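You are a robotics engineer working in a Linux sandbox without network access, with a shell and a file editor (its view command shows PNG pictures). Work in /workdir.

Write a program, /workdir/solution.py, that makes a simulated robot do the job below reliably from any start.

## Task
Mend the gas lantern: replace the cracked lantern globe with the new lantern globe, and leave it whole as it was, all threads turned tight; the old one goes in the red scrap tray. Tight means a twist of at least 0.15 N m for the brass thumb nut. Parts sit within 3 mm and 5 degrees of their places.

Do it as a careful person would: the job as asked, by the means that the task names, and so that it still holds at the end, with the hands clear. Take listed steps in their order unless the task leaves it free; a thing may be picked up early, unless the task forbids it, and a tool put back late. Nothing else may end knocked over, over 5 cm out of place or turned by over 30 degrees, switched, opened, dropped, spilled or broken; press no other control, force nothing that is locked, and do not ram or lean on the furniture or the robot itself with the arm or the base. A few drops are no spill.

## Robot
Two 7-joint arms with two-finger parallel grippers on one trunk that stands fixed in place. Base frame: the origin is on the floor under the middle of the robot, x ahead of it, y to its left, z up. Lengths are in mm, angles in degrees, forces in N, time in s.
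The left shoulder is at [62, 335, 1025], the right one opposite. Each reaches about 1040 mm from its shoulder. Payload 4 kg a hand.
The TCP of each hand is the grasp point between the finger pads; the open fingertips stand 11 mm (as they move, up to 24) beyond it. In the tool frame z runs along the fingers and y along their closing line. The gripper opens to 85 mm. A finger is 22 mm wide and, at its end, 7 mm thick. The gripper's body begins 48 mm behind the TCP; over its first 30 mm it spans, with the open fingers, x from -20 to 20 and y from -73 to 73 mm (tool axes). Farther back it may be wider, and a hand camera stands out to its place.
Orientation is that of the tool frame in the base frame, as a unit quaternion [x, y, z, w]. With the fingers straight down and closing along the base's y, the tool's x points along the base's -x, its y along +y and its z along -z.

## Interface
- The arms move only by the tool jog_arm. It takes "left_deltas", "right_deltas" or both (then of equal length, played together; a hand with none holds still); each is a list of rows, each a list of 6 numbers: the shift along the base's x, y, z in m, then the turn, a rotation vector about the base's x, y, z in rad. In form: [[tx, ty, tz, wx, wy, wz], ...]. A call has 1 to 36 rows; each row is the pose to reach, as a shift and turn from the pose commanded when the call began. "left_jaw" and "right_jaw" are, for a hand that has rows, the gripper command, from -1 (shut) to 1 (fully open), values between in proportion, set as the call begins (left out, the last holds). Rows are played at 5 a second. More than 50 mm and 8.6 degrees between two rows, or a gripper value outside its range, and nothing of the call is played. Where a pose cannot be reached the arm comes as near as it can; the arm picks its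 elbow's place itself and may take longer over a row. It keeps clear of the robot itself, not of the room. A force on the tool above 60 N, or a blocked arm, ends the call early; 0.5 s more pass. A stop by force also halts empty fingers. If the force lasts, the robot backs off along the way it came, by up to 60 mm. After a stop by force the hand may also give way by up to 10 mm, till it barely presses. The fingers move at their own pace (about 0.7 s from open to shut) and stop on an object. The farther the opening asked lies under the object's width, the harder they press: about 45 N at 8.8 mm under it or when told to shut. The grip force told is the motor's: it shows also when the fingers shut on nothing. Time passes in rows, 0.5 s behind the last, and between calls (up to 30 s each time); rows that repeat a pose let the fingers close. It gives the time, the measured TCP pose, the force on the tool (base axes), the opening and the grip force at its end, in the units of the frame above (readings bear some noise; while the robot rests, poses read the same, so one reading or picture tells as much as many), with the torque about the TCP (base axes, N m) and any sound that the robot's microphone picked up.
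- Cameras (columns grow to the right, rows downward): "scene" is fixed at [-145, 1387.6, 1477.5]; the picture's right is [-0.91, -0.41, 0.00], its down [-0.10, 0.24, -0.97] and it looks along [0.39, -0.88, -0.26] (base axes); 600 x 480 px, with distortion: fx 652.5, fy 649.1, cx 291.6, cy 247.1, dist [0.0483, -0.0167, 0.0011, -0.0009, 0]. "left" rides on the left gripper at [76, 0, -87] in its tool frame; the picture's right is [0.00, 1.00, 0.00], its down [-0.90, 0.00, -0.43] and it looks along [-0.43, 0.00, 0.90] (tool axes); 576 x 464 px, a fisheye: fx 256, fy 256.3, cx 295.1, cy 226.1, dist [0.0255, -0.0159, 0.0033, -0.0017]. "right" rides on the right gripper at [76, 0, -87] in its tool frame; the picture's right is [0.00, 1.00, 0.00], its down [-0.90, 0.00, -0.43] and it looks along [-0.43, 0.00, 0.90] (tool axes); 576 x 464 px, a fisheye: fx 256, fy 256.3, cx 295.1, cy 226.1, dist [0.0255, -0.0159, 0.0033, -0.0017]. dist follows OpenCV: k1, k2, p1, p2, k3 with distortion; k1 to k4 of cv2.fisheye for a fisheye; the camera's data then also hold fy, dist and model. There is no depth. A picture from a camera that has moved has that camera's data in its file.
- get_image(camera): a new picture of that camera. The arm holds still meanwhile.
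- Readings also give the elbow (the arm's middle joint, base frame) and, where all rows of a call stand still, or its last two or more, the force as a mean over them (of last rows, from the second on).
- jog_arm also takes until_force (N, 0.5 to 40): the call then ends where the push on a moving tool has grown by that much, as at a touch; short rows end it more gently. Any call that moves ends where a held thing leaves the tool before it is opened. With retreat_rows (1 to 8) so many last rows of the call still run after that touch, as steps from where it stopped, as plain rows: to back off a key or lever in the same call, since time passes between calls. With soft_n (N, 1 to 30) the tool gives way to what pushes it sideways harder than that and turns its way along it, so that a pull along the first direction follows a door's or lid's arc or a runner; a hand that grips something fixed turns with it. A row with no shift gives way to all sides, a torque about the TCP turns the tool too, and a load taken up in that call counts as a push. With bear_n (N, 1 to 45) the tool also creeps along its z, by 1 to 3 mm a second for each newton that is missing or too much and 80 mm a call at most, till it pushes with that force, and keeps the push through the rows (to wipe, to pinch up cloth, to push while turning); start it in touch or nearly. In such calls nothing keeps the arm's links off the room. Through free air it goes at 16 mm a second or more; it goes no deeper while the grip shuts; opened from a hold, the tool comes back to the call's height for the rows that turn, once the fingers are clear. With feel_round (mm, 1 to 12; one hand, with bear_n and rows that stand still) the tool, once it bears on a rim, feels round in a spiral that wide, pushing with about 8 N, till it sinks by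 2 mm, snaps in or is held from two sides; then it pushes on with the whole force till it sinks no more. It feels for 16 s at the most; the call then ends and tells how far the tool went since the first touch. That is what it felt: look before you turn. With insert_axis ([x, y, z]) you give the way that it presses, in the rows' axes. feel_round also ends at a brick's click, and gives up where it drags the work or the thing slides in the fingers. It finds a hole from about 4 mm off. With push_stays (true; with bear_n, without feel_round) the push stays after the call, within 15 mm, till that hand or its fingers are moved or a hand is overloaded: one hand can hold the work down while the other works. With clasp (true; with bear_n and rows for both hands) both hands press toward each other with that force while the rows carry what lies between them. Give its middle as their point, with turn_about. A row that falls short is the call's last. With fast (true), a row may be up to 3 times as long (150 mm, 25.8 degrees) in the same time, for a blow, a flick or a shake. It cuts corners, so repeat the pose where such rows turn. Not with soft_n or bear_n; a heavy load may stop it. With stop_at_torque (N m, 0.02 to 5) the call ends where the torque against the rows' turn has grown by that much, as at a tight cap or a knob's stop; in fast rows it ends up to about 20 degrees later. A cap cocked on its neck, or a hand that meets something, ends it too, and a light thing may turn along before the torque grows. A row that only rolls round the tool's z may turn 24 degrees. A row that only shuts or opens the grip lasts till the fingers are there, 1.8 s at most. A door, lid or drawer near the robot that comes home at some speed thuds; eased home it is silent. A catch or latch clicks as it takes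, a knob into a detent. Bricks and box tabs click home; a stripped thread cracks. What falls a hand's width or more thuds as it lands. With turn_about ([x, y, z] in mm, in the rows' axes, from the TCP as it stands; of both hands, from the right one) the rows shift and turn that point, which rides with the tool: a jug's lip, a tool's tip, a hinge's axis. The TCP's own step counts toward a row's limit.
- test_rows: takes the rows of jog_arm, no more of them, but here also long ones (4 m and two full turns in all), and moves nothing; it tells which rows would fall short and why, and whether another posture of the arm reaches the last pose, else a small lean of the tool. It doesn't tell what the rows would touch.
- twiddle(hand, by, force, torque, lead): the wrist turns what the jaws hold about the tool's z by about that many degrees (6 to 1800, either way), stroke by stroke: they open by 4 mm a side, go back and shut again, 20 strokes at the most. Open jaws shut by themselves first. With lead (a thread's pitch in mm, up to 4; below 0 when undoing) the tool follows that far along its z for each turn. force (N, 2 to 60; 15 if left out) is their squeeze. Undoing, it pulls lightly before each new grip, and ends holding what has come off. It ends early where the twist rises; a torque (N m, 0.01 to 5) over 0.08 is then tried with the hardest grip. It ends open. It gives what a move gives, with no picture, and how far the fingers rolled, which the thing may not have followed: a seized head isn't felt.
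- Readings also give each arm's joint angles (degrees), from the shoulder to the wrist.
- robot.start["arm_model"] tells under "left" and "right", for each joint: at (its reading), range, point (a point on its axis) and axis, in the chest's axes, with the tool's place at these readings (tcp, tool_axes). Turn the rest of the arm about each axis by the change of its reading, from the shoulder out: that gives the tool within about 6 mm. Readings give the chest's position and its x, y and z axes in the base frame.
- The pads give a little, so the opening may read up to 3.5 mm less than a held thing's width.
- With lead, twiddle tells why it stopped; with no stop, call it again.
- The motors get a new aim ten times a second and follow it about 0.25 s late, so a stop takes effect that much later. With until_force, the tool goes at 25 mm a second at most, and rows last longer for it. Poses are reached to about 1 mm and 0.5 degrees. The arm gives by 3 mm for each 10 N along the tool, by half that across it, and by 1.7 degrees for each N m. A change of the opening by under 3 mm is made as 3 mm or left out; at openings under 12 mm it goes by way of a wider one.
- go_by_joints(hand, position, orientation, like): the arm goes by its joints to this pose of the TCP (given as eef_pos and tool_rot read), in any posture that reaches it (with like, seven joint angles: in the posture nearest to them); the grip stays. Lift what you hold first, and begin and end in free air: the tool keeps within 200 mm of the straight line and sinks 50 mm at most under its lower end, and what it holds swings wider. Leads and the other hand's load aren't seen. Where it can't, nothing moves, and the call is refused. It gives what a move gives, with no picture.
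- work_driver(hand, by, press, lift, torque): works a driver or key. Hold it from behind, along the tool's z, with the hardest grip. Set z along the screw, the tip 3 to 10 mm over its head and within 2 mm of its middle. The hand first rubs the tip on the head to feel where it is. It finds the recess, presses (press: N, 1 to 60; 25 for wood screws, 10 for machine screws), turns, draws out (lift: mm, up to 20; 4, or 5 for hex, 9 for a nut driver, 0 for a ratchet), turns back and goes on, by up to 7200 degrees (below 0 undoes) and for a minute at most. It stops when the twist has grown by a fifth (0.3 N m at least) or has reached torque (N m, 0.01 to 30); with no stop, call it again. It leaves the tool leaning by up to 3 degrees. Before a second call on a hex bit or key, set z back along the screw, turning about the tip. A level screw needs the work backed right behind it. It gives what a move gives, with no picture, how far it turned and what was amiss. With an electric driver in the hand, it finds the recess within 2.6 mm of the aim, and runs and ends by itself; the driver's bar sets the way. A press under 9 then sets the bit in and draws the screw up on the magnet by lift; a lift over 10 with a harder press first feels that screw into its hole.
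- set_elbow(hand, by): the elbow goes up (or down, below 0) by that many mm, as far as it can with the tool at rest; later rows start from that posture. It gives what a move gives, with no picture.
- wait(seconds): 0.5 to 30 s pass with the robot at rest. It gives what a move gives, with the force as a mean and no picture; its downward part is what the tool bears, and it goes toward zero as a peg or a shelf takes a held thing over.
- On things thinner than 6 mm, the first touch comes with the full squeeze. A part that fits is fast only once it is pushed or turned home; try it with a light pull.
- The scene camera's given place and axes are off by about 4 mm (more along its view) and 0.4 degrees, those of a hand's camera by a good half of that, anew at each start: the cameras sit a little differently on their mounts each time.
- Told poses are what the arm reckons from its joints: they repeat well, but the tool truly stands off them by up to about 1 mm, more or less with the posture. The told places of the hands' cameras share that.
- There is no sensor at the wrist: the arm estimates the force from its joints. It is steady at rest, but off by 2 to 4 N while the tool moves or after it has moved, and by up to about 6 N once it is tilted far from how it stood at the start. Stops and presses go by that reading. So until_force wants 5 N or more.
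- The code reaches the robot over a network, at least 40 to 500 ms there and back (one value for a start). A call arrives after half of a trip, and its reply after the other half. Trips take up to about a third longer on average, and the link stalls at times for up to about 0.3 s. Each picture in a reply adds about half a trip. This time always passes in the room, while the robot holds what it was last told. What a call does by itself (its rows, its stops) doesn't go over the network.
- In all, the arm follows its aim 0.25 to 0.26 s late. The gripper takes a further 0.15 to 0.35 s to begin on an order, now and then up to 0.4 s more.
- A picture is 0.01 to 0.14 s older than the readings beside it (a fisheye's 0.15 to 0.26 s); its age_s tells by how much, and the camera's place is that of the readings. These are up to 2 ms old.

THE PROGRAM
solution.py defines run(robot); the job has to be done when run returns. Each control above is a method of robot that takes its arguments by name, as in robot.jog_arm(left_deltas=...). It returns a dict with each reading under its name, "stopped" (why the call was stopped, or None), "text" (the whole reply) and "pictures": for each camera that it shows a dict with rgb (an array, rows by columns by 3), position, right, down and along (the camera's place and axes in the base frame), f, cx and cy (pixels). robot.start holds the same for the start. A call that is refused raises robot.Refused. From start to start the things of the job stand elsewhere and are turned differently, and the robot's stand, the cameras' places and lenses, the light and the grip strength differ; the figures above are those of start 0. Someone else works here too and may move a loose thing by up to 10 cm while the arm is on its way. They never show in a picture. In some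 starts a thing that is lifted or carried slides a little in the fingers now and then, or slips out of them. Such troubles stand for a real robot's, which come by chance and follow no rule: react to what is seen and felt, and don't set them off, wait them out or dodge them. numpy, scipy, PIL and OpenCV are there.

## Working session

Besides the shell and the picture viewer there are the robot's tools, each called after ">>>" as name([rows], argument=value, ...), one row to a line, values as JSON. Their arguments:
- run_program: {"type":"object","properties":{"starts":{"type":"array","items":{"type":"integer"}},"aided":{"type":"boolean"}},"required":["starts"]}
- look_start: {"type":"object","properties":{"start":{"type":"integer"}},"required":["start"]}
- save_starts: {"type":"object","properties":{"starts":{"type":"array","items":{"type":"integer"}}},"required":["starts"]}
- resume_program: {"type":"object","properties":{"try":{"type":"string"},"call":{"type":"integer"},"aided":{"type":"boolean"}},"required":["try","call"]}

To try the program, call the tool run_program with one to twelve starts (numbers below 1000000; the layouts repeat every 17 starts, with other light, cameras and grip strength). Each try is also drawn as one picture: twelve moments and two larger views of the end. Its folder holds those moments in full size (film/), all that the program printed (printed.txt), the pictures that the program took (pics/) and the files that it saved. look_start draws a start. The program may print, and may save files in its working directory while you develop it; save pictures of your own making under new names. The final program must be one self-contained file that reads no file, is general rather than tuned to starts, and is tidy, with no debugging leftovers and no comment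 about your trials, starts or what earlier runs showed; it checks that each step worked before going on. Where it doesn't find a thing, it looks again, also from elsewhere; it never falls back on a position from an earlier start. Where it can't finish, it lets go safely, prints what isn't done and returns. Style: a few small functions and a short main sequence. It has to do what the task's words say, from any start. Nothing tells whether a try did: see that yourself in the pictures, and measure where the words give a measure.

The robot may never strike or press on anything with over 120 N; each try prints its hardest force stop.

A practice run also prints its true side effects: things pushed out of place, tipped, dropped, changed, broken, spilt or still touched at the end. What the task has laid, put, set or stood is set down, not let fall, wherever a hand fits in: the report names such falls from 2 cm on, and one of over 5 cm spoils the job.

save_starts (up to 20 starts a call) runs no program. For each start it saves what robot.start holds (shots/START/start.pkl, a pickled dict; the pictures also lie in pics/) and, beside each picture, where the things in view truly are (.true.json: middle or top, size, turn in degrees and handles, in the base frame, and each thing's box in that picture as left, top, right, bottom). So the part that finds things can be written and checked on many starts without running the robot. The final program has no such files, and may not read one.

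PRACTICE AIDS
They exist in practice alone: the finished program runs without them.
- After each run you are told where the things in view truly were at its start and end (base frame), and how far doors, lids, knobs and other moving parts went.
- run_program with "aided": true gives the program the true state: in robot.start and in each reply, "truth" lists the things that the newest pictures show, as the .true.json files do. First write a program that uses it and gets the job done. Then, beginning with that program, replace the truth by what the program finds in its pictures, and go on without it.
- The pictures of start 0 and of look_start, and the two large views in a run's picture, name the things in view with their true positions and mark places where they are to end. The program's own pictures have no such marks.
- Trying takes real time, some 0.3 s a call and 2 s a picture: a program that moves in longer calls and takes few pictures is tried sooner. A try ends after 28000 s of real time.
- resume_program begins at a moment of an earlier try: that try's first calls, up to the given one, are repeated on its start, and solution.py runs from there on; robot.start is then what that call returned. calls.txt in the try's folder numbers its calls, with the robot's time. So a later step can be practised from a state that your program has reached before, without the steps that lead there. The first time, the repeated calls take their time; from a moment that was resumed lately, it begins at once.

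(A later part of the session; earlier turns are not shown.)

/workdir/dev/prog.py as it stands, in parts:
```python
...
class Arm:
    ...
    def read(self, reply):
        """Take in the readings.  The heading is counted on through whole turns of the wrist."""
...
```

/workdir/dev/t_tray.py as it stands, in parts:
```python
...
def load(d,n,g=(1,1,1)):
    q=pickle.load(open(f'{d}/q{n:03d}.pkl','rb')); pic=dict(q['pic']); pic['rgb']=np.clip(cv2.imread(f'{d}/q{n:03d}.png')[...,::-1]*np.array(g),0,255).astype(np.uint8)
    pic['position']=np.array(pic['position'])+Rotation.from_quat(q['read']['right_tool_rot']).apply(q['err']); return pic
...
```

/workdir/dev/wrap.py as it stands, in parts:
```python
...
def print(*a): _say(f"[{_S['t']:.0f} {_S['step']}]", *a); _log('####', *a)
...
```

View /workdir/runs/063_start6019/film.png

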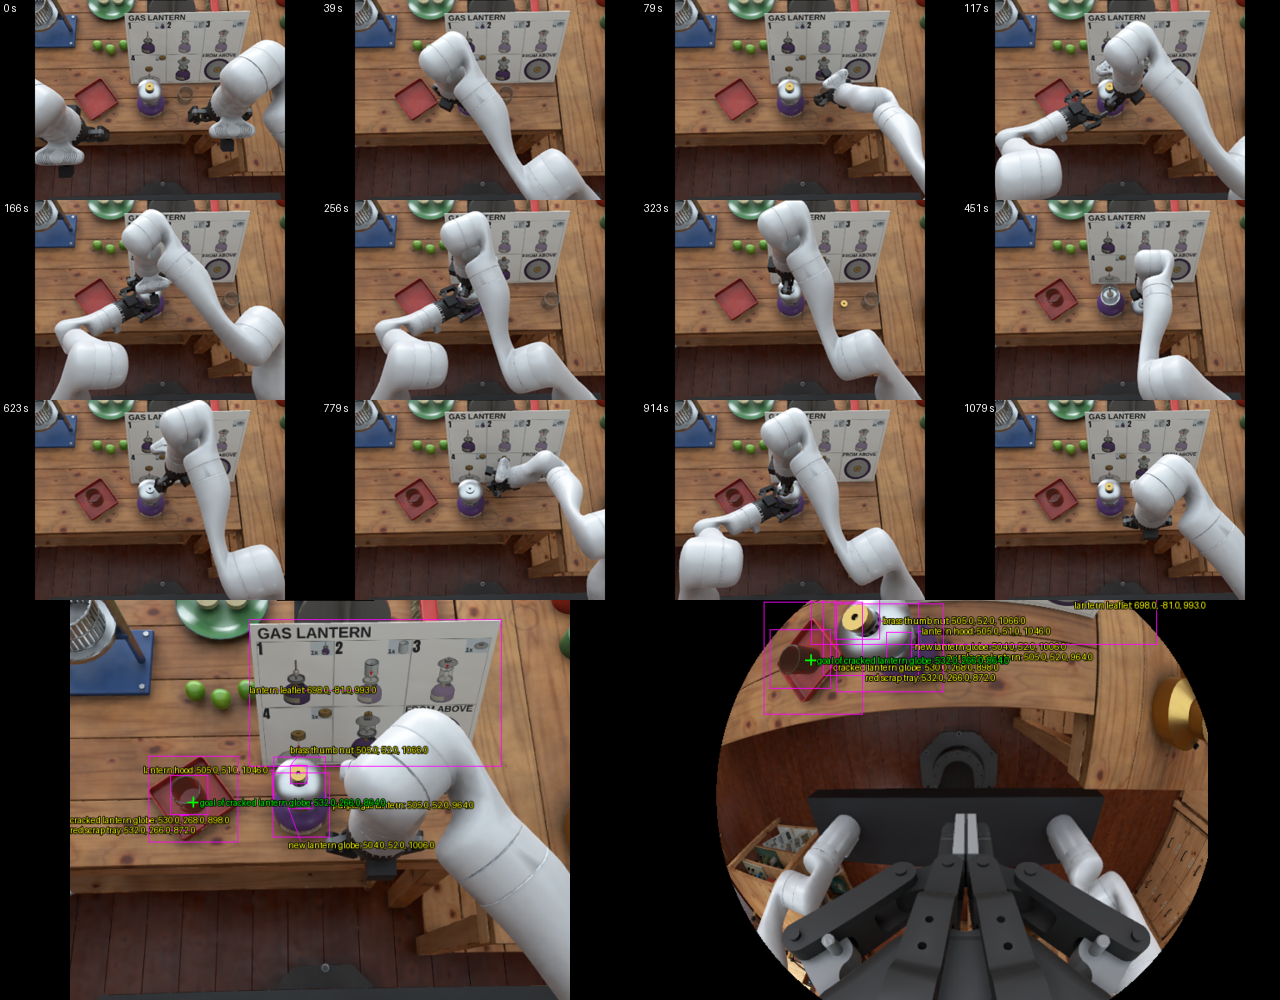

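```bash
cd /workdir && sed -n 1,135p runs/063_start6019/log.txt | grep "^c\|pic" | cut -c1-175 | sed -n 15,125p; python3 - <<'EOF'
import pickle,glob
for f in sorted(glob.glob('/workdir/runs/063_start6019/q*.pkl'))[:23]:
    d=pickle.load(open(f,'rb')); t=d['truth']
    print(f[-8:], t['brass thumb nut']['centre'], t['brass thumb nut']['tilt'], t['purple gas lantern']['centre'], t.get('lantern leaflet',{}).get('centre'))
EOF
```

```text
c15 557.0 r [ 561.4   13.2 1126.7] h91 l32 w 0.0 F [-1.  -1.5 -0.7] j [ 32  32  26  58 -46  87  81]   
c16 561.2 r [562.7  10.6 990.4] h91 l32 w 0.0 F [-0.8 -2.1 -0.2] j [ 33  36  24  77 -49  69  95]   
c17 568.2 r [563.7   3.  907. ] h91 l32 w 0.0 F [-0.9 -1.8  0. ] j [ 31  41  22  84 -54  61 105] {'until_force': 6} STOP 
c18 569.6 r [563.2   4.  906.6] h91 l32 w 0.0 F [-0.9 -1.4 -0.9] j [ 31  41  21  85 -54  60 106] {'until_force': 6} STOP 
c19 572.8 r [588.6 -12.4 904.8] h91 l32 w 0.0 F [-2.3 -0.3 -0.1] j [ 28  43  22  80 -53  62 105]   
c20 574.9 r [ 587.8  -12.5 1126.9] h90 l32 w 0.0 F [-0.3 -0.5 -0.9] j [ 28  35  26  53 -46  90  82]   
c21 577.5 r [ 500.1  -32.3 1127.3] h34 l0 w 85.3 F [ 0.  -0.4 -1.6] j [ 53  34  45  50 -24 103  15]   
  pic 7 call 22
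c23 580.5 r [ 562.8   12.5 1126.8] h91 l32 w 0.0 F [-1.4 -2.6 -0.4] j [ 32  32  26  58 -45  87  81]   
c24 584.0 r [562.   11.7 989.2] h91 l32 w 0.0 F [-1.3 -2.1 -0.4] j [ 33  36  23  77 -48  69  95]   
c25 590.8 r [563.4   4.6 906.5] h91 l32 w 0.0 F [-0.5 -2.3  0.8] j [ 31  41  21  84 -53  60 104] {'until_force': 6} STOP 
c26 592.3 r [562.9   5.4 906.5] h91 l32 w 0.0 F [-0.7 -1.8 -1.1] j [ 31  41  20  84 -53  59 104] {'until_force': 6} STOP 
c27 595.4 r [587.3 -11.7 903.3] h91 l32 w 0.0 F [-1.1 -1.2 -2.6] j [ 28  43  20  80 -52  62 105]   
c28 597.5 r [ 586.9  -11.6 1127.6] h91 l32 w 0.0 F [-0.9 -1.5 -1.3] j [ 28  35  25  53 -45  90  82]   
c29 600.8 r [ 500.3  -31.  1126.2] h34 l0 w 85.3 F [ 0.2 -1.2 -0.2] j [ 52  34  43  50 -24 103  14]   
  pic 8 call 30
c31 603.7 r [ 562.4   10.5 1128.5] h91 l32 w 0.0 F [-0.8 -1.4 -1.2] j [ 31  32  24  57 -44  87  80]   
c32 607.3 r [562.5  11.4 989. ] h90 l32 w 0.0 F [-1.7 -1.9 -1.6] j [ 32  36  22  78 -48  68  94]   
c33 614.1 r [563.1   3.4 905.3] h90 l32 w 0.0 F [-1.4 -0.8  1.1] j [ 30  41  20  85 -53  59 105] {'until_force': 6} STOP 
c34 615.5 r [563.    3.5 905.4] h90 l32 w 0.0 F [-1.7 -0.2  0.5] j [ 30  41  20  85 -53  59 105] {'until_force': 6} STOP 
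c35 618.6 r [585.8 -14.6 902.1] h90 l32 w 0.0 F [-2.6 -1.2 -0.6] j [ 27  43  20  81 -53  62 105]   
c36 620.8 r [ 585.9  -14.7 1127.2] h90 l32 w 0.0 F [-0.8 -0.6 -1. ] j [ 27  34  24  54 -45  89  82]   
c37 623.4 r [ 499.8  -32.1 1128.3] h35 l0 w 85.3 F [-0.9 -1.3 -1. ] j [ 52  34  43  50 -23 102  15]   
  pic 9 call 38
c39 626.2 r [ 562.4   12.  1127.6] h91 l32 w 0.0 F [-1.4 -1.4 -0.6] j [ 31  32  24  58 -44  86  80]   
c40 629.9 r [563.   10.9 988.7] h90 l32 w 0.0 F [-1.4 -3.2  1.1] j [ 32  36  22  77 -48  68  94]   
c41 636.9 r [563.7   3.5 904.7] h90 l32 w 0.0 F [-0.8 -0.8 -0.2] j [ 30  41  19  84 -52  59 103] {'until_force': 6} STOP 
c42 638.3 r [563.2   4.  904.9] h90 l32 w 0.0 F [-0.6 -0.7 -0.8] j [ 30  41  18  85 -52  58 104] {'until_force': 6} STOP 
c43 641.4 r [587.7 -12.2 902.2] h90 l31 w 0.0 F [-2.4 -1.2 -0.5] j [ 27  43  19  80 -51  61 103]   
c44 643.5 r [ 588.4  -13.2 1127.3] h90 l31 w 0.0 F [-0.7 -1.1 -0.9] j [ 26  35  22  52 -43  89  80]   
c45 646.0 r [ 499.6  -31.5 1127.9] h35 l0 w 84.8 F [ 0.6 -0.4 -1.6] j [ 52  34  42  50 -23 102  14]   
  pic 10 call 46
c47 648.9 r [ 563.1   12.  1127. ] h91 l32 w 0.0 F [-1.4 -1.2 -0.8] j [ 31  32  23  58 -44  86  80]   
c48 652.4 r [562.3  11.9 989.5] h91 l32 w 0.0 F [-1.2 -1.  -0.7] j [ 31  36  21  77 -47  68  94]   
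c49 659.5 r [563.1   3.5 904.7] h91 l32 w 0.0 F [-0.8 -1.5  1.9] j [ 29  41  18  84 -52  59 104] {'until_force': 6} STOP 
c50 660.9 r [563.    3.9 904.2] h91 l32 w 0.0 F [-0.8 -1.5  1.5] j [ 29  41  18  84 -51  58 104] {'until_force': 6} STOP 
c51 664.0 r [585.9 -14.9 901.3] h91 l32 w 0.0 F [-1.4 -0.8 -0.8] j [ 26  43  18  81 -51  61 104]   
c52 666.1 r [ 585.9  -15.  1127.3] h91 l32 w 0.0 F [-1.1 -0.7 -1. ] j [ 26  34  21  53 -43  89  81]   
c53 668.8 r [ 500.1  -30.6 1127.8] h34 l0 w 85.3 F [-0.7 -1.1 -0.9] j [ 51  34  40  49 -21 102  13]   
  pic 11 call 54
c55 671.7 r [ 562.2   11.  1127.5] h91 l32 w 0.0 F [-2.5 -2.1 -1. ] j [ 30  32  21  58 -42  85  80]   
c56 675.4 r [562.   12.7 989.4] h91 l32 w 0.0 F [-1.  -0.8 -0.2] j [ 31  36  20  77 -47  68  94]   
c57 682.7 r [562.6   4.3 902. ] h91 l32 w 0.0 F [-1.  -0.6  1.1] j [ 29  41  18  84 -52  59 104] {'until_force': 6} STOP 
c58 684.0 r [562.4   4.  902. ] h91 l32 w 0.0 F [-0.9 -1.1  1. ] j [ 29  41  17  84 -51  59 103] {'until_force': 6} STOP 
c59 687.1 r [586.9 -12.2 899.7] h91 l32 w 0.0 F [-2.  -0.1  2.1] j [ 26  44  17  80 -51  61 104]   
c60 689.2 r [ 586.9  -12.4 1126.8] h91 l32 w 0.0 F [-1.7 -1.  -1.1] j [ 25  35  20  53 -43  89  80]   
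c61 691.7 r [ 500.2  -30.9 1127.5] h35 l0 w 85.3 F [-0.4 -1.3 -1.2] j [ 51  34  39  49 -21 102  13]   
  pic 12 call 62
c63 694.6 r [ 564.8   12.9 1127.3] h91 l32 w 0.0 F [-0.3 -1.3 -0.7] j [ 29  33  20  57 -42  86  79]   
c64 698.1 r [565.2  11.5 989.4] h90 l32 w 0.0 F [-0.9 -0.1  0.7] j [ 30  36  19  77 -46  68  93]   
c65 705.5 r [564.7   4.2 901.9] h90 l32 w 0.0 F [-0.2 -1.3  0.5] j [ 28  41  17  84 -51  58 103] {'until_force': 6} STOP 
c66 706.9 r [564.7   4.2 901.9] h90 l32 w 0.0 F [-0.3 -1.   0.2] j [ 28  41  16  84 -51  58 103] {'until_force': 6} STOP 
c67 710.0 r [588.8 -10.3 902. ] h90 l32 w 0.0 F [-3.6  1.4  3.4] j [ 25  43  16  80 -51  60 104]   
c68 712.1 r [ 589.5  -12.9 1124.6] h90 l32 w 0.0 F [-1.1 -1.8 -0.2] j [ 26  35  21  54 -44  88  81]   
c69 714.6 r [ 501.7  -30.8 1127.9] h34 l0 w 85.3 F [ 0.1 -1.5 -0.9] j [ 51  34  40  49 -22 102  13]   
  pic 13 call 70
c71 715.9 r [ 524.1  -42.4 1127.5] h33 l-0 w 85.3 F [-1.  -1.1  0.6] j [ 46  37  40  44 -24 105  13]   
  pic 14 call 72
c73 718.5 r [ 588.8   -3.1 1127.5] h74 l32 w 0.0 F [-1.  -1.4 -0.1] j [ 32  29  24  64 -40  76  67]   
c74 722.2 r [588.2  -3.9 988.4] h74 l32 w 0.0 F [-2.3 -1.  -0.7] j [ 32  33  22  83 -48  58  82]   
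c75 729.3 r [586.2 -11.3 901.8] h74 l32 w 0.0 F [-0.8 -1.8  0.6] j [ 29  38  17  90 -55  48  94] {'until_force': 6} STOP 
c76 730.7 r [585.9 -11.2 901.8] h74 l33 w 0.0 F [-0.5 -1.5  1.2] j [ 28  38  17  91 -55  47  95] {'until_force': 6} STOP 
c77 733.8 r [557.9 -11.7 902. ] h74 l32 w 0.0 F [ 1.8 -1.6  3.5] j [ 29  35  15  97 -56  44  97]   
c78 736.0 r [ 555.7  -11.4 1124.3] h74 l32 w 0.0 F [-1.3 -0.6 -2. ] j [ 34  24  23  72 -39  72  68]   
c79 738.3 r [ 524.1  -43.6 1127.8] h32 l0 w 84.8 F [ 0.5 -0.9 -1.1] j [ 46  36  37  45 -21 104  12]   
  pic 15 call 80
c81 739.7 r [ 494.7  -46.1 1127.5] h34 l-0 w 84.8 F [ 0.6 -1.  -1.2] j [ 50  32  37  53 -19 101  13]   
  pic 16 call 82
c83 743.5 r [ 557.5   -3.2 1126.9] h90 l32 w 0.0 F [-0.5 -1.5 -1.1] j [ 28  30  19  61 -41  84  80]   
c84 747.7 r [557.8  -4.7 990.4] h90 l32 w 0.0 F [-0.8 -1.1  0.4] j [ 28  34  17  79 -45  66  94]   
c85 755.2 r [556.8 -12.2 902.1] h90 l32 w 0.0 F [-1.4 -1.4  0.7] j [ 26  40  14  87 -50  57 104] {'until_force': 6} STOP 
c86 756.5 r [557.4 -11.8 902. ] h90 l32 w 0.0 F [-0.8 -1.2 -0.2] j [ 26  40  14  87 -50  57 104] {'until_force': 6} STOP 
c87 759.6 r [575.9 -33.8 902.2] h90 l32 w 0.0 F [-2.5  0.4  3.4] j [ 22  41  14  84 -49  59 106]   
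c88 761.8 r [ 576.3  -35.3 1123.8] h90 l32 w 0.0 F [-2.2 -1.8 -0.5] j [ 24  32  19  59 -41  87  83]   
c89 764.4 r [ 494.9  -45.9 1127.9] h34 l-0 w 85.3 F [ 0.4 -0.9 -1.1] j [ 50  32  37  53 -18 101  13]   
  pic 17 call 90
c91 765.7 r [ 511.1  -64.9 1127.3] h30 l0 w 85.3 F [-0.8 -0.3 -1.5] j [ 47  32  37  52 -19 101  12]   
  pic 18 call 92
c93 768.4 r [ 576.5  -25.2 1128.2] h74 l32 w 0.0 F [-0.9  0.2 -1.1] j [ 31  26  23  68 -40  75  69]   
c94 771.9 r [577.4 -26.5 988.8] h74 l32 w 0.0 F [-1.4 -0.9 -0.4] j [ 30  31  20  86 -47  56  84]   
c95 779.1 r [574.6 -33.2 901.9] h74 l32 w 0.0 F [-0.1 -0.8 -0.7] j [ 25  36  14  94 -53  46  96] {'until_force': 6} STOP 
c96 780.4 r [574.6 -32.9 902. ] h74 l32 w 0.0 F [-0.1 -0.5 -1.1] j [ 25  36  14  94 -53  46  96] {'until_force': 6} STOP 
c97 783.5 r [546.4 -33.7 901.9] h74 l32 w 0.0 F [ 0.8 -0.3  2.7] j [ 26  33  12 100 -55  42  98]   
c98 786.4 r [ 544.8  -33.2 1123.8] h74 l32 w 0.0 F [-0.5 -1.4 -1.2] j [ 30  21  20  76 -37  71  69]   
c99 787.3 l [ 330.2  380.  1200. ] h125 l-20 w 85.3 F [-1.2 -0.4  1.2] j [  22  -14   40   90  -10   94 -108]   
c100 788.4 l [ 330.   380.1 1200. ] h125 l-20 w 85.3 F [-1.9 -2.5  0.8] j [  22  -14   40   90  -10   94 -109]   
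c101 789.3 r [ 544.9  -33.  1127.6] h74 l32 w 0.0 F [-0.9 -1.6 -1.8] j [ 30  21  20  76 -37  71  69]   
c102 791.5 r [ 447.6    1.8 1128. ] h41 l0 w 85.3 F [ 0.1 -2.1 -0.7] j [ 56  29  30  55 -14  99  10]   
  pic 19 call 103
c104 794.1 r [ 423.7 -196.4 1127.1] h21 l-0 w 85.3 F [-0.4 -1.  -0.8] j [48 11 36 81 -6 90  8]   
  pic 20 call 105
c106 796.3 r [ 511.6  -63.7 1127. ] h31 l0 w 85.3 F [-1.1 -2.7 -1. ] j [ 45  32  33  52 -17 100  12]   
  pic 21 call 107
c108 797.7 r [ 482.2  -68.6 1128.2] h32 l0 w 85.3 F [ 0.4 -1.2 -0.8] j [ 49  27  32  59 -14  97  11]   
  pic 22 call 109
c110 800.0 r [ 548.1  -25.  1127. ] h59 l32 w 47.3 F [-1.  -0.1 -0.5] j [ 39  18  24  80 -32  62  52]   
c111 803.5 r [547.7 -26.1 989.2] h59 l32 w 47.3 F [-1.3  0.9  1. ] j [ 35  24  19  98 -44  42  69]   
c112 811.2 r [542.9 -32.7 887.9] h59 l32 w 47.3 F [-0.3 -0.2 -0.7] j [ 28  31  10 107 -60  29  89] {'until_force': 6}  
c113 813.2 r [542.8 -32.7 887.8] h59 l32 w 26.0 F [-0.3 -0.3 -0.7] j [ 28  31  10 107 -60  29  89]   
c114 814.5 r [543.3 -34.3 909.8] h59 l32 w 26.0 F [-0.6 -0.6 -2.1] j [ 29  29  12 106 -56  32  84]   
c115 816.0 r [ 500.1 -132.6  910. ] h59 l32 w 26.0 F [-0.1 -0.2 -0.5] j [ 17  22  11 118 -61  34 102]   
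c116 816.9 r [ 503.9 -123.7  914.1] h59 l32 w 26.0 F [ 0.1 -0.6  0. ] j [ 19  22  11 117 -59  33  99]   
c117 820.0 r [ 501.3 -128.8  888. ] h59 l32 w 26.0 F [-0.3 -0.6  1.4] j [ 16  25   8 120 -66  30 107] {'until_force': 6} STOP 
c118 821.3 r [ 501.3 -128.6  888. ] h59 l32 w 26.0 F [-0.2  0.1  0. ] j [ 16  25   8 120 -65  30 107] {'until_force': 6} STOP 
c119 822.6 r [ 501.2 -128.5  887.9] h59 l32 w 46.8 F [-0.2 -0.1  0.3] j [ 16  25   8 120 -66  30 107]   
c120 824.7 r [ 501.  -129.5 1128.4] h59 l32 w 46.8 F [ 0.5 -0.7 -1.7] j [ 24   7  17  93 -30  62  61]   
c121 826.9 r [ 436.4 -156.3 1127. ] h25 l0 w 84.8 F [-0.1 -0.3 -0.5] j [41 14 23 76 -5 91  6]   
q001.pkl [559.0, 11.0, 872.0] 47 [504.0, 50.0, 964.0] [694.0, -80.0, 993.0]
q002.pkl [559.0, 11.0, 872.0] 47 [504.0, 50.0, 964.0] [694.0, -80.0, 993.0]
q003.pkl [559.0, 11.0, 872.0] 47 [504.0, 50.0, 964.0] [694.0, -80.0, 993.0]
q004.pkl [559.0, 11.0, 872.0] 47 [504.0, 50.0, 964.0] [694.0, -80.0, 993.0]
q005.pkl [559.0, 11.0, 872.0] 47 [504.0, 50.0, 964.0] [694.0, -80.0, 993.0]
q006.pkl [559.0, 11.0, 872.0] 47 [504.0, 50.0, 964.0] [694.0, -80.0, 993.0]
q007.pkl [559.0, 11.0, 871.0] 40 [504.0, 50.0, 964.0] [696.0, -80.0, 993.0]
q008.pkl [559.0, 12.0, 871.0] 34 [504.0, 50.0, 964.0] [696.0, -80.0, 993.0]
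q009.pkl [559.0, 12.0, 871.0] 32 [504.0, 50.0, 964.0] [696.0, -80.0, 993.0]
q010.pkl [559.0, 12.0, 871.0] 28 [504.0, 50.0, 964.0] [697.0, -81.0, 993.0]
q011.pkl [560.0, 12.0, 868.0] 0 [504.0, 50.0, 964.0] [697.0, -81.0, 993.0]
q012.pkl [564.0, 11.0, 868.0] 0 [504.0, 50.0, 964.0] [698.0, -81.0, 993.0]
q013.pkl [588.0, -4.0, 868.0] 0 [504.0, 50.0, 964.0] [698.0, -81.0, 993.0]
q014.pkl [588.0, -4.0, 868.0] 0 [504.0, 50.0, 964.0] [698.0, -81.0, 993.0]
q015.pkl [557.0, -6.0, 868.0] 0 [504.0, 50.0, 964.0] [698.0, -81.0, 993.0]
q016.pkl [557.0, -6.0, 868.0] 0 [504.0, 50.0, 964.0] [698.0, -81.0, 993.0]
q017.pkl [576.0, -27.0, 868.0] 0 [504.0, 50.0, 964.0] [698.0, -81.0, 993.0]
q018.pkl [576.0, -27.0, 868.0] 0 [504.0, 50.0, 964.0] [698.0, -81.0, 993.0]
q019.pkl [547.0, -28.0, 868.0] 0 [504.0, 50.0, 964.0] [698.0, -81.0, 993.0]
q020.pkl [547.0, -28.0, 868.0] 0 [504.0, 50.0, 964.0] [698.0, -81.0, 993.0]
q021.pkl [547.0, -28.0, 868.0] 0 [504.0, 50.0, 964.0] [698.0, -81.0, 993.0]
q022.pkl [547.0, -28.0, 868.0] 0 [504.0, 50.0, 964.0] [698.0, -81.0, 993.0]
q023.pkl [504.0, -123.0, 868.0] 0 [504.0, 50.0, 964.0] [698.0, -81.0, 993.0]
```

```bash
cd /workdir && cp dev/prog.py solution.py && cp dev/prog.py dev/final_064.py && python3 -c "import ast;ast.parse(open('solution.py').read())" && md5sum solution.py && diff solution.py dev/final_062.py; grep -n "truth\|open(\|pickle\|imwrite\|time\." solution.py
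```

```text
6ef087d02f70691110997dc94b98db55  solution.py
217c217
<         yellow = np.median(top.real) < .33 and np.median(top.imag) > wood + .15
---
>         yellow = np.median(top.real) < .24 and np.median(top.imag) > wood + .15
```

>>> run_program(starts=[7001,7002,7003,7004,7005,7006,7007,7008,7009,7010,7011,7012], aided=false)

```text
start 7001: the program ran to its end; ended at 826 s after 347 calls; force stops 0; side effects: none; picture: runs/064_start7001/film.png
truly, at the start (base frame, mm): new lantern globe middle [526.0, -131.0, 894.0], turned -166.0 degrees; lantern hood middle [505.0, 0.0, 1046.0], turned -90.0 degrees; brass thumb nut middle [505.0, 0.0, 1066.0], turned -90.0 degrees; cracked lantern globe middle [505.0, 0.0, 1006.0], turned -90.0 degrees; red scrap tray top [603.0, 183.0, 864.0], turned -82.0 degrees; purple gas lantern middle [505.0, 0.0, 964.0], turned -90.0 degrees; red scrap tray middle [603.0, 183.0, 872.0], turned -82.0 degrees; lantern leaflet middle [692.0, -134.0, 993.0], turned -90.0 degrees
truly, at the end (base frame, mm): new lantern globe middle [503.0, 0.0, 1006.0], turned -169.0 degrees; lantern hood middle [503.0, 0.0, 1046.0], turned -97.0 degrees; brass thumb nut middle [503.0, 0.0, 1066.0], turned 86.0 degrees; cracked lantern globe middle [600.0, 183.0, 898.0], turned -87.0 degrees; red scrap tray top [603.0, 183.0, 864.0], turned -82.0 degrees; purple gas lantern middle [503.0, 0.0, 965.0], turned -91.0 degrees; lantern leaflet middle [692.0, -134.0, 993.0], turned -90.0 degrees
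truly, parts that move: roti press handle turns from 0 (shut) to 80 (open) degrees: -0 at the start, -0 to -0 on the way, -0 at the end; pressure lamp air pump slides from 0 (shut) to 35 (open) mm: -0 at the start, -0 to -0 on the way, -0 at the end; pressure lamp spark button slides from 0 (shut) to 4 (open) mm: -0 at the start, -0 to -0 on the way, -0 at the end; pressure lamp fuel valve turns from 0 (shut) to 120 (open) degrees: 0 at the start, 0 to 0 on the way, 0 at the end; coconut press plate slides from 0 (shut) to 122 (open) mm: 0 at the start, 0 to 0 on the way, 0 at the end

start 7002: the program ran to its end; ended at 776 s after 358 calls; force stops 0; side effects: none; picture: runs/064_start7002/film.png
truly, at the start (base frame, mm): new lantern globe middle [543.0, -119.0, 894.0], turned -150.0 degrees; lantern hood middle [555.0, 0.0, 1046.0], turned -90.0 degrees; brass thumb nut middle [555.0, 0.0, 1066.0], turned -90.0 degrees; cracked lantern globe middle [555.0, 0.0, 1006.0], turned -90.0 degrees; red scrap tray top [534.0, 160.0, 864.0], turned -93.0 degrees; red scrap tray middle [534.0, 160.0, 872.0], turned -93.0 degrees; purple gas lantern middle [555.0, 0.0, 964.0], turned -90.0 degrees
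truly, at the end (base frame, mm): new lantern globe middle [558.0, 0.0, 1006.0], turned -146.0 degrees; lantern hood middle [557.0, 0.0, 1046.0], turned -82.0 degrees; brass thumb nut middle [557.0, 0.0, 1066.0], turned 81.0 degrees; cracked lantern globe middle [533.0, 162.0, 898.0], turned -93.0 degrees; red scrap tray top [534.0, 160.0, 864.0], turned -93.0 degrees; purple gas lantern middle [557.0, 0.0, 964.0], turned -89.0 degrees; lantern leaflet middle [739.0, -134.0, 993.0], turned -92.0 degrees; red scrap tray middle [534.0, 160.0, 872.0], turned -93.0 degrees
truly, parts that move: roti press handle turns from 0 (shut) to 80 (open) degrees: -0 at the start, -0 to -0 on the way, -0 at the end; pressure lamp air pump slides from 0 (shut) to 35 (open) mm: -0 at the start, -0 to -0 on the way, -0 at the end; pressure lamp spark button slides from 0 (shut) to 4 (open) mm: -0 at the start, -0 to -0 on the way, -0 at the end; pressure lamp fuel valve turns from 0 (shut) to 120 (open) degrees: 0 at the start, 0 to 0 on the way, 0 at the end
Mishap: the hood is no longer where it was.

start 7003: the program ran to its end; ended at 739 s after 363 calls; force stops 0; side effects: none; picture: runs/064_start7003/film.png
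truly, at the start (base frame, mm): new lantern globe middle [476.0, -181.0, 894.0], turned 26.0 degrees; lantern hood middle [505.0, -50.0, 1046.0], turned -90.0 degrees; brass thumb nut middle [505.0, -50.0, 1066.0], turned -90.0 degrees; cracked lantern globe middle [505.0, -50.0, 1006.0], turned -90.0 degrees; red scrap tray top [558.0, 159.0, 864.0], turned -112.0 degrees; purple gas lantern middle [505.0, -50.0, 964.0], turned -90.0 degrees; red scrap tray middle [558.0, 159.0, 872.0], turned -112.0 degrees; lantern leaflet middle [694.0, -180.0, 993.0], turned -90.0 degrees
truly, at the end (base frame, mm): new lantern globe middle [504.0, -52.0, 1006.0], turned 26.0 degrees; lantern hood middle [505.0, -52.0, 1046.0], turned -86.0 degrees; brass thumb nut middle [505.0, -51.0, 1066.0], turned 62.0 degrees; cracked lantern globe middle [558.0, 159.0, 898.0], turned -88.0 degrees; red scrap tray top [558.0, 159.0, 864.0], turned -112.0 degrees; purple gas lantern middle [505.0, -51.0, 964.0], turned -91.0 degrees; lantern leaflet middle [694.0, -180.0, 993.0], turned -90.0 degrees
truly, parts that move: roti press handle turns from 0 (shut) to 80 (open) degrees: -0 at the start, -0 to -0 on the way, -0 at the end; pressure lamp air pump slides from 0 (shut) to 35 (open) mm: -0 at the start, -0 to -0 on the way, -0 at the end; pressure lamp spark button slides from 0 (shut) to 4 (open) mm: -0 at the start, -0 to -0 on the way, -0 at the end; coconut press plate slides from 0 (shut) to 122 (open) mm: 0 at the start, 0 to 0 on the way, 0 at the end; coconut press screw wheel turns from 0 (shut) to 360 (open) degrees: 0 at the start, 0 to 0 on the way, 0 at the end; pressure lamp fuel valve turns from 0 (shut) to 120 (open) degrees: 0 at the start, 0 to 0 on the way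, 0 at the end
Mishap: the cracked globe slipped out.

start 7004: the program ran to its end; ended at 717 s after 375 calls; force stops 0; side effects: none; picture: runs/064_start7004/film.png
truly, at the start (base frame, mm): new lantern globe middle [477.0, -134.0, 894.0], turned -145.0 degrees; lantern hood middle [505.0, 0.0, 1046.0], turned -90.0 degrees; brass thumb nut middle [505.0, 0.0, 1066.0], turned -90.0 degrees; cracked lantern globe middle [505.0, 0.0, 1006.0], turned -90.0 degrees; red scrap tray top [596.0, 182.0, 864.0], turned -101.0 degrees; purple gas lantern middle [505.0, 0.0, 964.0], turned -90.0 degrees; red scrap tray middle [596.0, 182.0, 872.0], turned -101.0 degrees; lantern leaflet middle [694.0, -130.0, 993.0], turned -90.0 degrees
truly, at the end (base frame, mm): new lantern globe middle [502.0, -2.0, 1006.0], turned -146.0 degrees; lantern hood middle [503.0, -3.0, 1046.0], turned -98.0 degrees; brass thumb nut middle [503.0, -2.0, 1066.0], turned 80.0 degrees; cracked lantern globe middle [596.0, 184.0, 898.0], turned -91.0 degrees; red scrap tray top [596.0, 182.0, 864.0], turned -101.0 degrees; purple gas lantern middle [503.0, -2.0, 964.0], turned -91.0 degrees; lantern leaflet middle [694.0, -130.0, 993.0], turned -90.0 degrees
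truly, parts that move: roti press handle turns from 0 (shut) to 80 (open) degrees: -0 at the start, -0 to -0 on the way, -0 at the end; pressure lamp air pump slides from 0 (shut) to 35 (open) mm: -0 at the start, -0 to -0 on the way, -0 at the end; pressure lamp spark button slides from 0 (shut) to 4 (open) mm: -0 at the start, -0 to -0 on the way, -0 at the end; pressure lamp fuel valve turns from 0 (shut) to 120 (open) degrees: 0 at the start, 0 to 0 on the way, 0 at the end; coconut press plate slides from 0 (shut) to 122 (open) mm: 0 at the start, 0 to 0 on the way, 0 at the end
Mishap: the hood slipped out.

start 7005: the program ran to its end; ended at 749 s after 391 calls; force stops 0; side effects: none; picture: runs/064_start7005/film.png
truly, at the start (base frame, mm): new lantern globe middle [532.0, -86.0, 894.0], turned 141.0 degrees; lantern hood middle [505.0, 50.0, 1046.0], turned -90.0 degrees; brass thumb nut middle [505.0, 50.0, 1066.0], turned -90.0 degrees; cracked lantern globe middle [505.0, 50.0, 1006.0], turned -90.0 degrees; red scrap tray top [532.0, 266.0, 864.0], turned -55.0 degrees; purple gas lantern middle [505.0, 50.0, 964.0], turned -90.0 degrees; red scrap tray middle [532.0, 266.0, 872.0], turned -55.0 degrees; lantern leaflet middle [694.0, -80.0, 993.0], turned -90.0 degrees
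truly, at the end (base frame, mm): new lantern globe middle [504.0, 50.0, 1006.0], turned 142.0 degrees; lantern hood middle [504.0, 50.0, 1046.0], turned -90.0 degrees; brass thumb nut middle [504.0, 49.0, 1066.0], turned 122.0 degrees; cracked lantern globe middle [529.0, 268.0, 898.0], turned -94.0 degrees; red scrap tray top [532.0, 266.0, 864.0], turned -55.0 degrees; purple gas lantern middle [504.0, 49.0, 964.0], turned -90.0 degrees; red scrap tray middle [532.0, 266.0, 872.0], turned -55.0 degrees; lantern leaflet middle [694.0, -80.0, 993.0], turned -90.0 degrees
truly, parts that move: roti press handle turns from 0 (shut) to 80 (open) degrees: -0 at the start, -0 to -0 on the way, -0 at the end; pressure lamp air pump slides from 0 (shut) to 35 (open) mm: -0 at the start, -0 to -0 on the way, -0 at the end; pressure lamp spark button slides from 0 (shut) to 4 (open) mm: -0 at the start, -0 to -0 on the way, -0 at the end; pressure lamp fuel valve turns from 0 (shut) to 120 (open) degrees: 0 at the start, 0 to 0 on the way, 0 at the end; coconut press plate slides from 0 (shut) to 122 (open) mm: 0 at the start, 0 to 0 on the way, 0 at the end
Mishap: the nut slipped out.
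Mishap: the right arm was stopped.

start 7006: the program ran to its end; ended at 941 s after 396 calls; force stops 0; side effects: none; picture: runs/064_start7006/film.png
truly, at the start (base frame, mm): new lantern globe middle [557.0, -166.0, 894.0], turned -47.0 degrees; lantern hood middle [555.0, 0.0, 1046.0], turned -90.0 degrees; brass thumb nut middle [555.0, 0.0, 1066.0], turned -90.0 degrees; cracked lantern globe middle [555.0, 0.0, 1006.0], turned -90.0 degrees; red scrap tray top [557.0, 232.0, 864.0], turned -77.0 degrees; purple gas lantern middle [555.0, 0.0, 964.0], turned -90.0 degrees; red scrap tray middle [557.0, 232.0, 872.0], turned -77.0 degrees
truly, at the end (base frame, mm): new lantern globe middle [560.0, -1.0, 1006.0], turned -49.0 degrees; lantern hood middle [560.0, -1.0, 1046.0], turned -83.0 degrees; brass thumb nut middle [560.0, -1.0, 1066.0], turned 96.0 degrees; cracked lantern globe middle [555.0, 233.0, 898.0], turned -90.0 degrees; red scrap tray top [557.0, 232.0, 864.0], turned -77.0 degrees; purple gas lantern middle [560.0, -1.0, 964.0], turned -89.0 degrees; lantern leaflet middle [733.0, -137.0, 993.0], turned -89.0 degrees; red scrap tray middle [557.0, 232.0, 872.0], turned -77.0 degrees
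truly, parts that move: roti press handle turns from 0 (shut) to 80 (open) degrees: -0 at the start, -0 to -0 on the way, -0 at the end; pressure lamp spark button slides from 0 (shut) to 4 (open) mm: -0 at the start, -0 to -0 on the way, -0 at the end; pressure lamp air pump slides from 0 (shut) to 35 (open) mm: -0 at the start, -0 to -0 on the way, -0 at the end; coconut press plate slides from 0 (shut) to 122 (open) mm: 0 at the start, 0 to 0 on the way, 0 at the end; pressure lamp fuel valve turns from 0 (shut) to 120 (open) degrees: 0 at the start, 0 to 0 on the way, 0 at the end
Mishap: the nut is stuck.

start 7007: the program ran to its end; ended at 654 s after 360 calls; force stops 0; side effects: none; picture: runs/064_start7007/film.png
truly, at the start (base frame, mm): new lantern globe middle [474.0, -146.0, 894.0], turned 155.0 degrees; lantern hood middle [505.0, 0.0, 1046.0], turned -90.0 degrees; brass thumb nut middle [505.0, 0.0, 1066.0], turned -90.0 degrees; cracked lantern globe middle [505.0, 0.0, 1006.0], turned -90.0 degrees; red scrap tray top [566.0, 223.0, 864.0], turned -107.0 degrees; purple gas lantern middle [505.0, 0.0, 964.0], turned -90.0 degrees; lantern leaflet middle [694.0, -130.0, 993.0], turned -90.0 degrees; red scrap tray middle [566.0, 223.0, 872.0], turned -107.0 degrees
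truly, at the end (base frame, mm): new lantern globe middle [536.0, -114.0, 894.0], turned 157.0 degrees; lantern hood middle [505.0, 1.0, 1046.0], turned -90.0 degrees; brass thumb nut middle [505.0, -211.0, 868.0], turned -166.0 degrees; cracked lantern globe middle [505.0, 1.0, 1006.0], turned -90.0 degrees; red scrap tray top [566.0, 223.0, 864.0], turned -107.0 degrees; purple gas lantern middle [505.0, 0.0, 964.0], turned -90.0 degrees; lantern leaflet middle [694.0, -130.0, 993.0], turned -90.0 degrees; red scrap tray middle [566.0, 223.0, 872.0], turned -107.0 degrees
truly, parts that move: roti press handle turns from 0 (shut) to 80 (open) degrees: -0 at the start, -0 to -0 on the way, -0 at the end; pressure lamp air pump slides from 0 (shut) to 35 (open) mm: -0 at the start, -0 to -0 on the way, -0 at the end; pressure lamp spark button slides from 0 (shut) to 4 (open) mm: -0 at the start, -0 to -0 on the way, -0 at the end; pressure lamp fuel valve turns from 0 (shut) to 120 (open) degrees: 0 at the start, 0 to 0 on the way, 0 at the end; coconut press plate slides from 0 (shut) to 122 (open) mm: 0 at the start, 0 to 0 on the way, 0 at the end; coconut press screw wheel turns from 0 (shut) to 360 (open) degrees: 0 at the start, 0 to 0 on the way, 0 at the end
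Mishap: the nut slipped out.
Mishap: the fingers missed the nut.
Mishap: the fingers missed the nut.
Mishap: the fingers missed the nut.
Mishap: the right arm was stopped.
Mishap: the way to the hood is blocked.
Mishap: the way to the hood is blocked.
Mishap: the way to the hood is blocked.
Mishap: the way to the hood is blocked.
Mishap: the way to the hood is blocked.
Mishap: the way to the hood is blocked.
Not done: take off the hood; put the cracked globe in the tray; fit the new globe; put the hood back; screw the nut tight

start 7008: the program ran to its end; ended at 682 s after 347 calls; force stops 0; side effects: none; picture: runs/064_start7008/film.png
truly, at the start (base frame, mm): new lantern globe middle [501.0, -188.0, 894.0], turned -16.0 degrees; lantern hood middle [505.0, -50.0, 1046.0], turned -90.0 degrees; brass thumb nut middle [505.0, -50.0, 1066.0], turned -90.0 degrees; cracked lantern globe middle [505.0, -50.0, 1006.0], turned -90.0 degrees; red scrap tray top [604.0, 115.0, 864.0], turned -93.0 degrees; purple gas lantern middle [505.0, -50.0, 964.0], turned -90.0 degrees; lantern leaflet middle [694.0, -180.0, 993.0], turned -90.0 degrees
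truly, at the end (base frame, mm): new lantern globe middle [509.0, -49.0, 1006.0], turned -15.0 degrees; lantern hood middle [509.0, -50.0, 1046.0], turned -89.0 degrees; brass thumb nut middle [509.0, -49.0, 1066.0], turned 100.0 degrees; cracked lantern globe middle [605.0, 115.0, 898.0], turned -89.0 degrees; red scrap tray top [604.0, 115.0, 864.0], turned -93.0 degrees; purple gas lantern middle [509.0, -49.0, 964.0], turned -89.0 degrees; lantern leaflet middle [694.0, -180.0, 993.0], turned -90.0 degrees
truly, parts that move: roti press handle turns from 0 (shut) to 80 (open) degrees: -0 at the start, -0 to -0 on the way, -0 at the end; pressure lamp air pump slides from 0 (shut) to 35 (open) mm: -0 at the start, -0 to -0 on the way, -0 at the end; pressure lamp spark button slides from 0 (shut) to 4 (open) mm: -0 at the start, -0 to -0 on the way, -0 at the end; coconut press plate slides from 0 (shut) to 122 (open) mm: 0 at the start, 0 to 0 on the way, 0 at the end; coconut press screw wheel turns from 0 (shut) to 360 (open) degrees: 0 at the start, 0 to 0 on the way, 0 at the end; pressure lamp fuel valve turns from 0 (shut) to 120 (open) degrees: 0 at the start, 0 to 0 on the way, 0 at the end

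start 7009: the program ran to its end; ended at 662 s after 345 calls; force stops 0; side effects: none; picture: runs/064_start7009/film.png
truly, at the start (base frame, mm): new lantern globe middle [554.0, -237.0, 894.0], turned -109.0 degrees; lantern hood middle [555.0, -50.0, 1046.0], turned -90.0 degrees; brass thumb nut middle [555.0, -50.0, 1066.0], turned -90.0 degrees; cracked lantern globe middle [555.0, -50.0, 1006.0], turned -90.0 degrees; red scrap tray top [640.0, 184.0, 864.0], turned -84.0 degrees; purple gas lantern middle [555.0, -50.0, 964.0], turned -90.0 degrees
truly, at the end (base frame, mm): new lantern globe middle [550.0, -54.0, 1006.0], turned -109.0 degrees; lantern hood middle [551.0, -54.0, 1046.0], turned -89.0 degrees; brass thumb nut middle [551.0, -54.0, 1066.0], turned 74.0 degrees; cracked lantern globe middle [637.0, 188.0, 898.0], turned -90.0 degrees; red scrap tray top [640.0, 184.0, 864.0], turned -84.0 degrees; purple gas lantern middle [551.0, -54.0, 964.0], turned -91.0 degrees; lantern leaflet middle [744.0, -180.0, 993.0], turned -90.0 degrees
truly, parts that move: roti press handle turns from 0 (shut) to 80 (open) degrees: -0 at the start, -0 to -0 on the way, -0 at the end; pressure lamp air pump slides from 0 (shut) to 35 (open) mm: -0 at the start, -0 to -0 on the way, -0 at the end; pressure lamp spark button slides from 0 (shut) to 4 (open) mm: -0 at the start, -0 to -0 on the way, -0 at the end; coconut press plate slides from 0 (shut) to 122 (open) mm: 0 at the start, 0 to 0 on the way, 0 at the end; pressure lamp fuel valve turns from 0 (shut) to 120 (open) degrees: 0 at the start, 0 to 0 on the way, 0 at the end

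start 7010: the program ran to its end; ended at 453 s after 262 calls; force stops 5, the hardest at 87 N; side effects: none; picture: runs/064_start7010/film.png
truly, at the start (base frame, mm): new lantern globe middle [560.0, -248.0, 894.0], turned -122.0 degrees; lantern hood middle [555.0, -100.0, 1046.0], turned -90.0 degrees; brass thumb nut middle [555.0, -100.0, 1066.0], turned -90.0 degrees; cracked lantern globe middle [555.0, -100.0, 1006.0], turned -90.0 degrees; red scrap tray top [617.0, 120.0, 864.0], turned -127.0 degrees; purple gas lantern middle [555.0, -100.0, 964.0], turned -90.0 degrees; lantern leaflet middle [733.0, -233.0, 993.0], turned -88.0 degrees
truly, at the end (base frame, mm): new lantern globe middle [556.0, -408.0, 894.0], turned -123.0 degrees; lantern hood middle [551.0, -102.0, 1046.0], turned -173.0 degrees; brass thumb nut middle [620.0, -140.0, 868.0], turned 69.0 degrees; cracked lantern globe middle [549.0, -101.0, 1006.0], turned -145.0 degrees; red scrap tray top [617.0, 120.0, 864.0], turned -127.0 degrees; purple gas lantern middle [550.0, -102.0, 964.0], turned -85.0 degrees; lantern leaflet middle [734.0, -233.0, 993.0], turned -88.0 degrees
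truly, parts that move: roti press handle turns from 0 (shut) to 80 (open) degrees: -0 at the start, -0 to -0 on the way, -0 at the end; pressure lamp air pump slides from 0 (shut) to 35 (open) mm: -0 at the start, -0 to -0 on the way, -0 at the end; pressure lamp spark button slides from 0 (shut) to 4 (open) mm: -0 at the start, -0 to -0 on the way, -0 at the end
Mishap: the right arm was stopped.
Mishap: the right arm was stopped.
Mishap: the right arm was stopped.
Mishap: the right arm was stopped.
Mishap: the right arm was stopped.
Mishap: the right arm was stopped.
Not done: take off the nut; take off the hood; put the cracked globe in the tray; fit the new globe; put the hood back; screw the nut tight

start 7011: the program ran to its end; ended at 712 s after 348 calls; force stops 0; side effects: none; picture: runs/064_start7011/film.png
truly, at the start (base frame, mm): new lantern globe middle [579.0, -235.0, 894.0], turned 31.0 degrees; lantern hood middle [605.0, -100.0, 1046.0], turned -90.0 degrees; brass thumb nut middle [605.0, -100.0, 1066.0], turned -90.0 degrees; cracked lantern globe middle [605.0, -100.0, 1006.0], turned -90.0 degrees; red scrap tray top [651.0, 92.0, 864.0], turned -89.0 degrees; purple gas lantern middle [605.0, -100.0, 964.0], turned -90.0 degrees
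truly, at the end (base frame, mm): new lantern globe middle [607.0, -98.0, 1006.0], turned 31.0 degrees; lantern hood middle [607.0, -100.0, 1046.0], turned -96.0 degrees; brass thumb nut middle [607.0, -99.0, 1066.0], turned 67.0 degrees; cracked lantern globe middle [650.0, 95.0, 898.0], turned -90.0 degrees; red scrap tray top [651.0, 92.0, 864.0], turned -89.0 degrees; purple gas lantern middle [607.0, -99.0, 964.0], turned -89.0 degrees; lantern leaflet middle [794.0, -230.0, 993.0], turned -90.0 degrees
truly, parts that move: roti press handle turns from 0 (shut) to 80 (open) degrees: -0 at the start, -0 to -0 on the way, -0 at the end; pressure lamp air pump slides from 0 (shut) to 35 (open) mm: -0 at the start, -0 to -0 on the way, -0 at the end; pressure lamp spark button slides from 0 (shut) to 4 (open) mm: -0 at the start, -0 to -0 on the way, -0 at the end; coconut press plate slides from 0 (shut) to 122 (open) mm: 0 at the start, 0 to 0 on the way, 0 at the end; pressure lamp fuel valve turns from 0 (shut) to 120 (open) degrees: 0 at the start, 0 to 0 on the way, 0 at the end

start 7012: the program ran to its end; ended at 694 s after 348 calls; force stops 0; side effects: none; picture: runs/064_start7012/film.png
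truly, at the start (base frame, mm): new lantern globe middle [618.0, -254.0, 894.0], turned -83.0 degrees; lantern hood middle [605.0, -100.0, 1046.0], turned -90.0 degrees; brass thumb nut middle [605.0, -100.0, 1066.0], turned -90.0 degrees; cracked lantern globe middle [605.0, -100.0, 1006.0], turned -90.0 degrees; red scrap tray top [655.0, 98.0, 864.0], turned -61.0 degrees; purple gas lantern middle [605.0, -100.0, 964.0], turned -90.0 degrees; red scrap tray middle [655.0, 98.0, 872.0], turned -61.0 degrees
truly, at the end (base frame, mm): new lantern globe middle [606.0, -99.0, 1006.0], turned -82.0 degrees; lantern hood middle [605.0, -100.0, 1046.0], turned -94.0 degrees; brass thumb nut middle [605.0, -100.0, 1066.0], turned 68.0 degrees; cracked lantern globe middle [653.0, 100.0, 898.0], turned -90.0 degrees; red scrap tray top [655.0, 98.0, 864.0], turned -61.0 degrees; purple gas lantern middle [605.0, -100.0, 964.0], turned -90.0 degrees; lantern leaflet middle [783.0, -234.0, 993.0], turned -89.0 degrees
truly, parts that move: roti press handle turns from 0 (shut) to 80 (open) degrees: -0 at the start, -0 to -0 on the way, -0 at the end; pressure lamp air pump slides from 0 (shut) to 35 (open) mm: -0 at the start, -0 to -0 on the way, -0 at the end; pressure lamp spark button slides from 0 (shut) to 4 (open) mm: -0 at the start, -0 to -0 on the way, -0 at the end; coconut press plate slides from 0 (shut) to 122 (open) mm: 0 at the start, 0 to 0 on the way, 0 at the end; pressure lamp fuel valve turns from 0 (shut) to 120 (open) degrees: 0 at the start, 0 to 0 on the way, 0 at the end
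```

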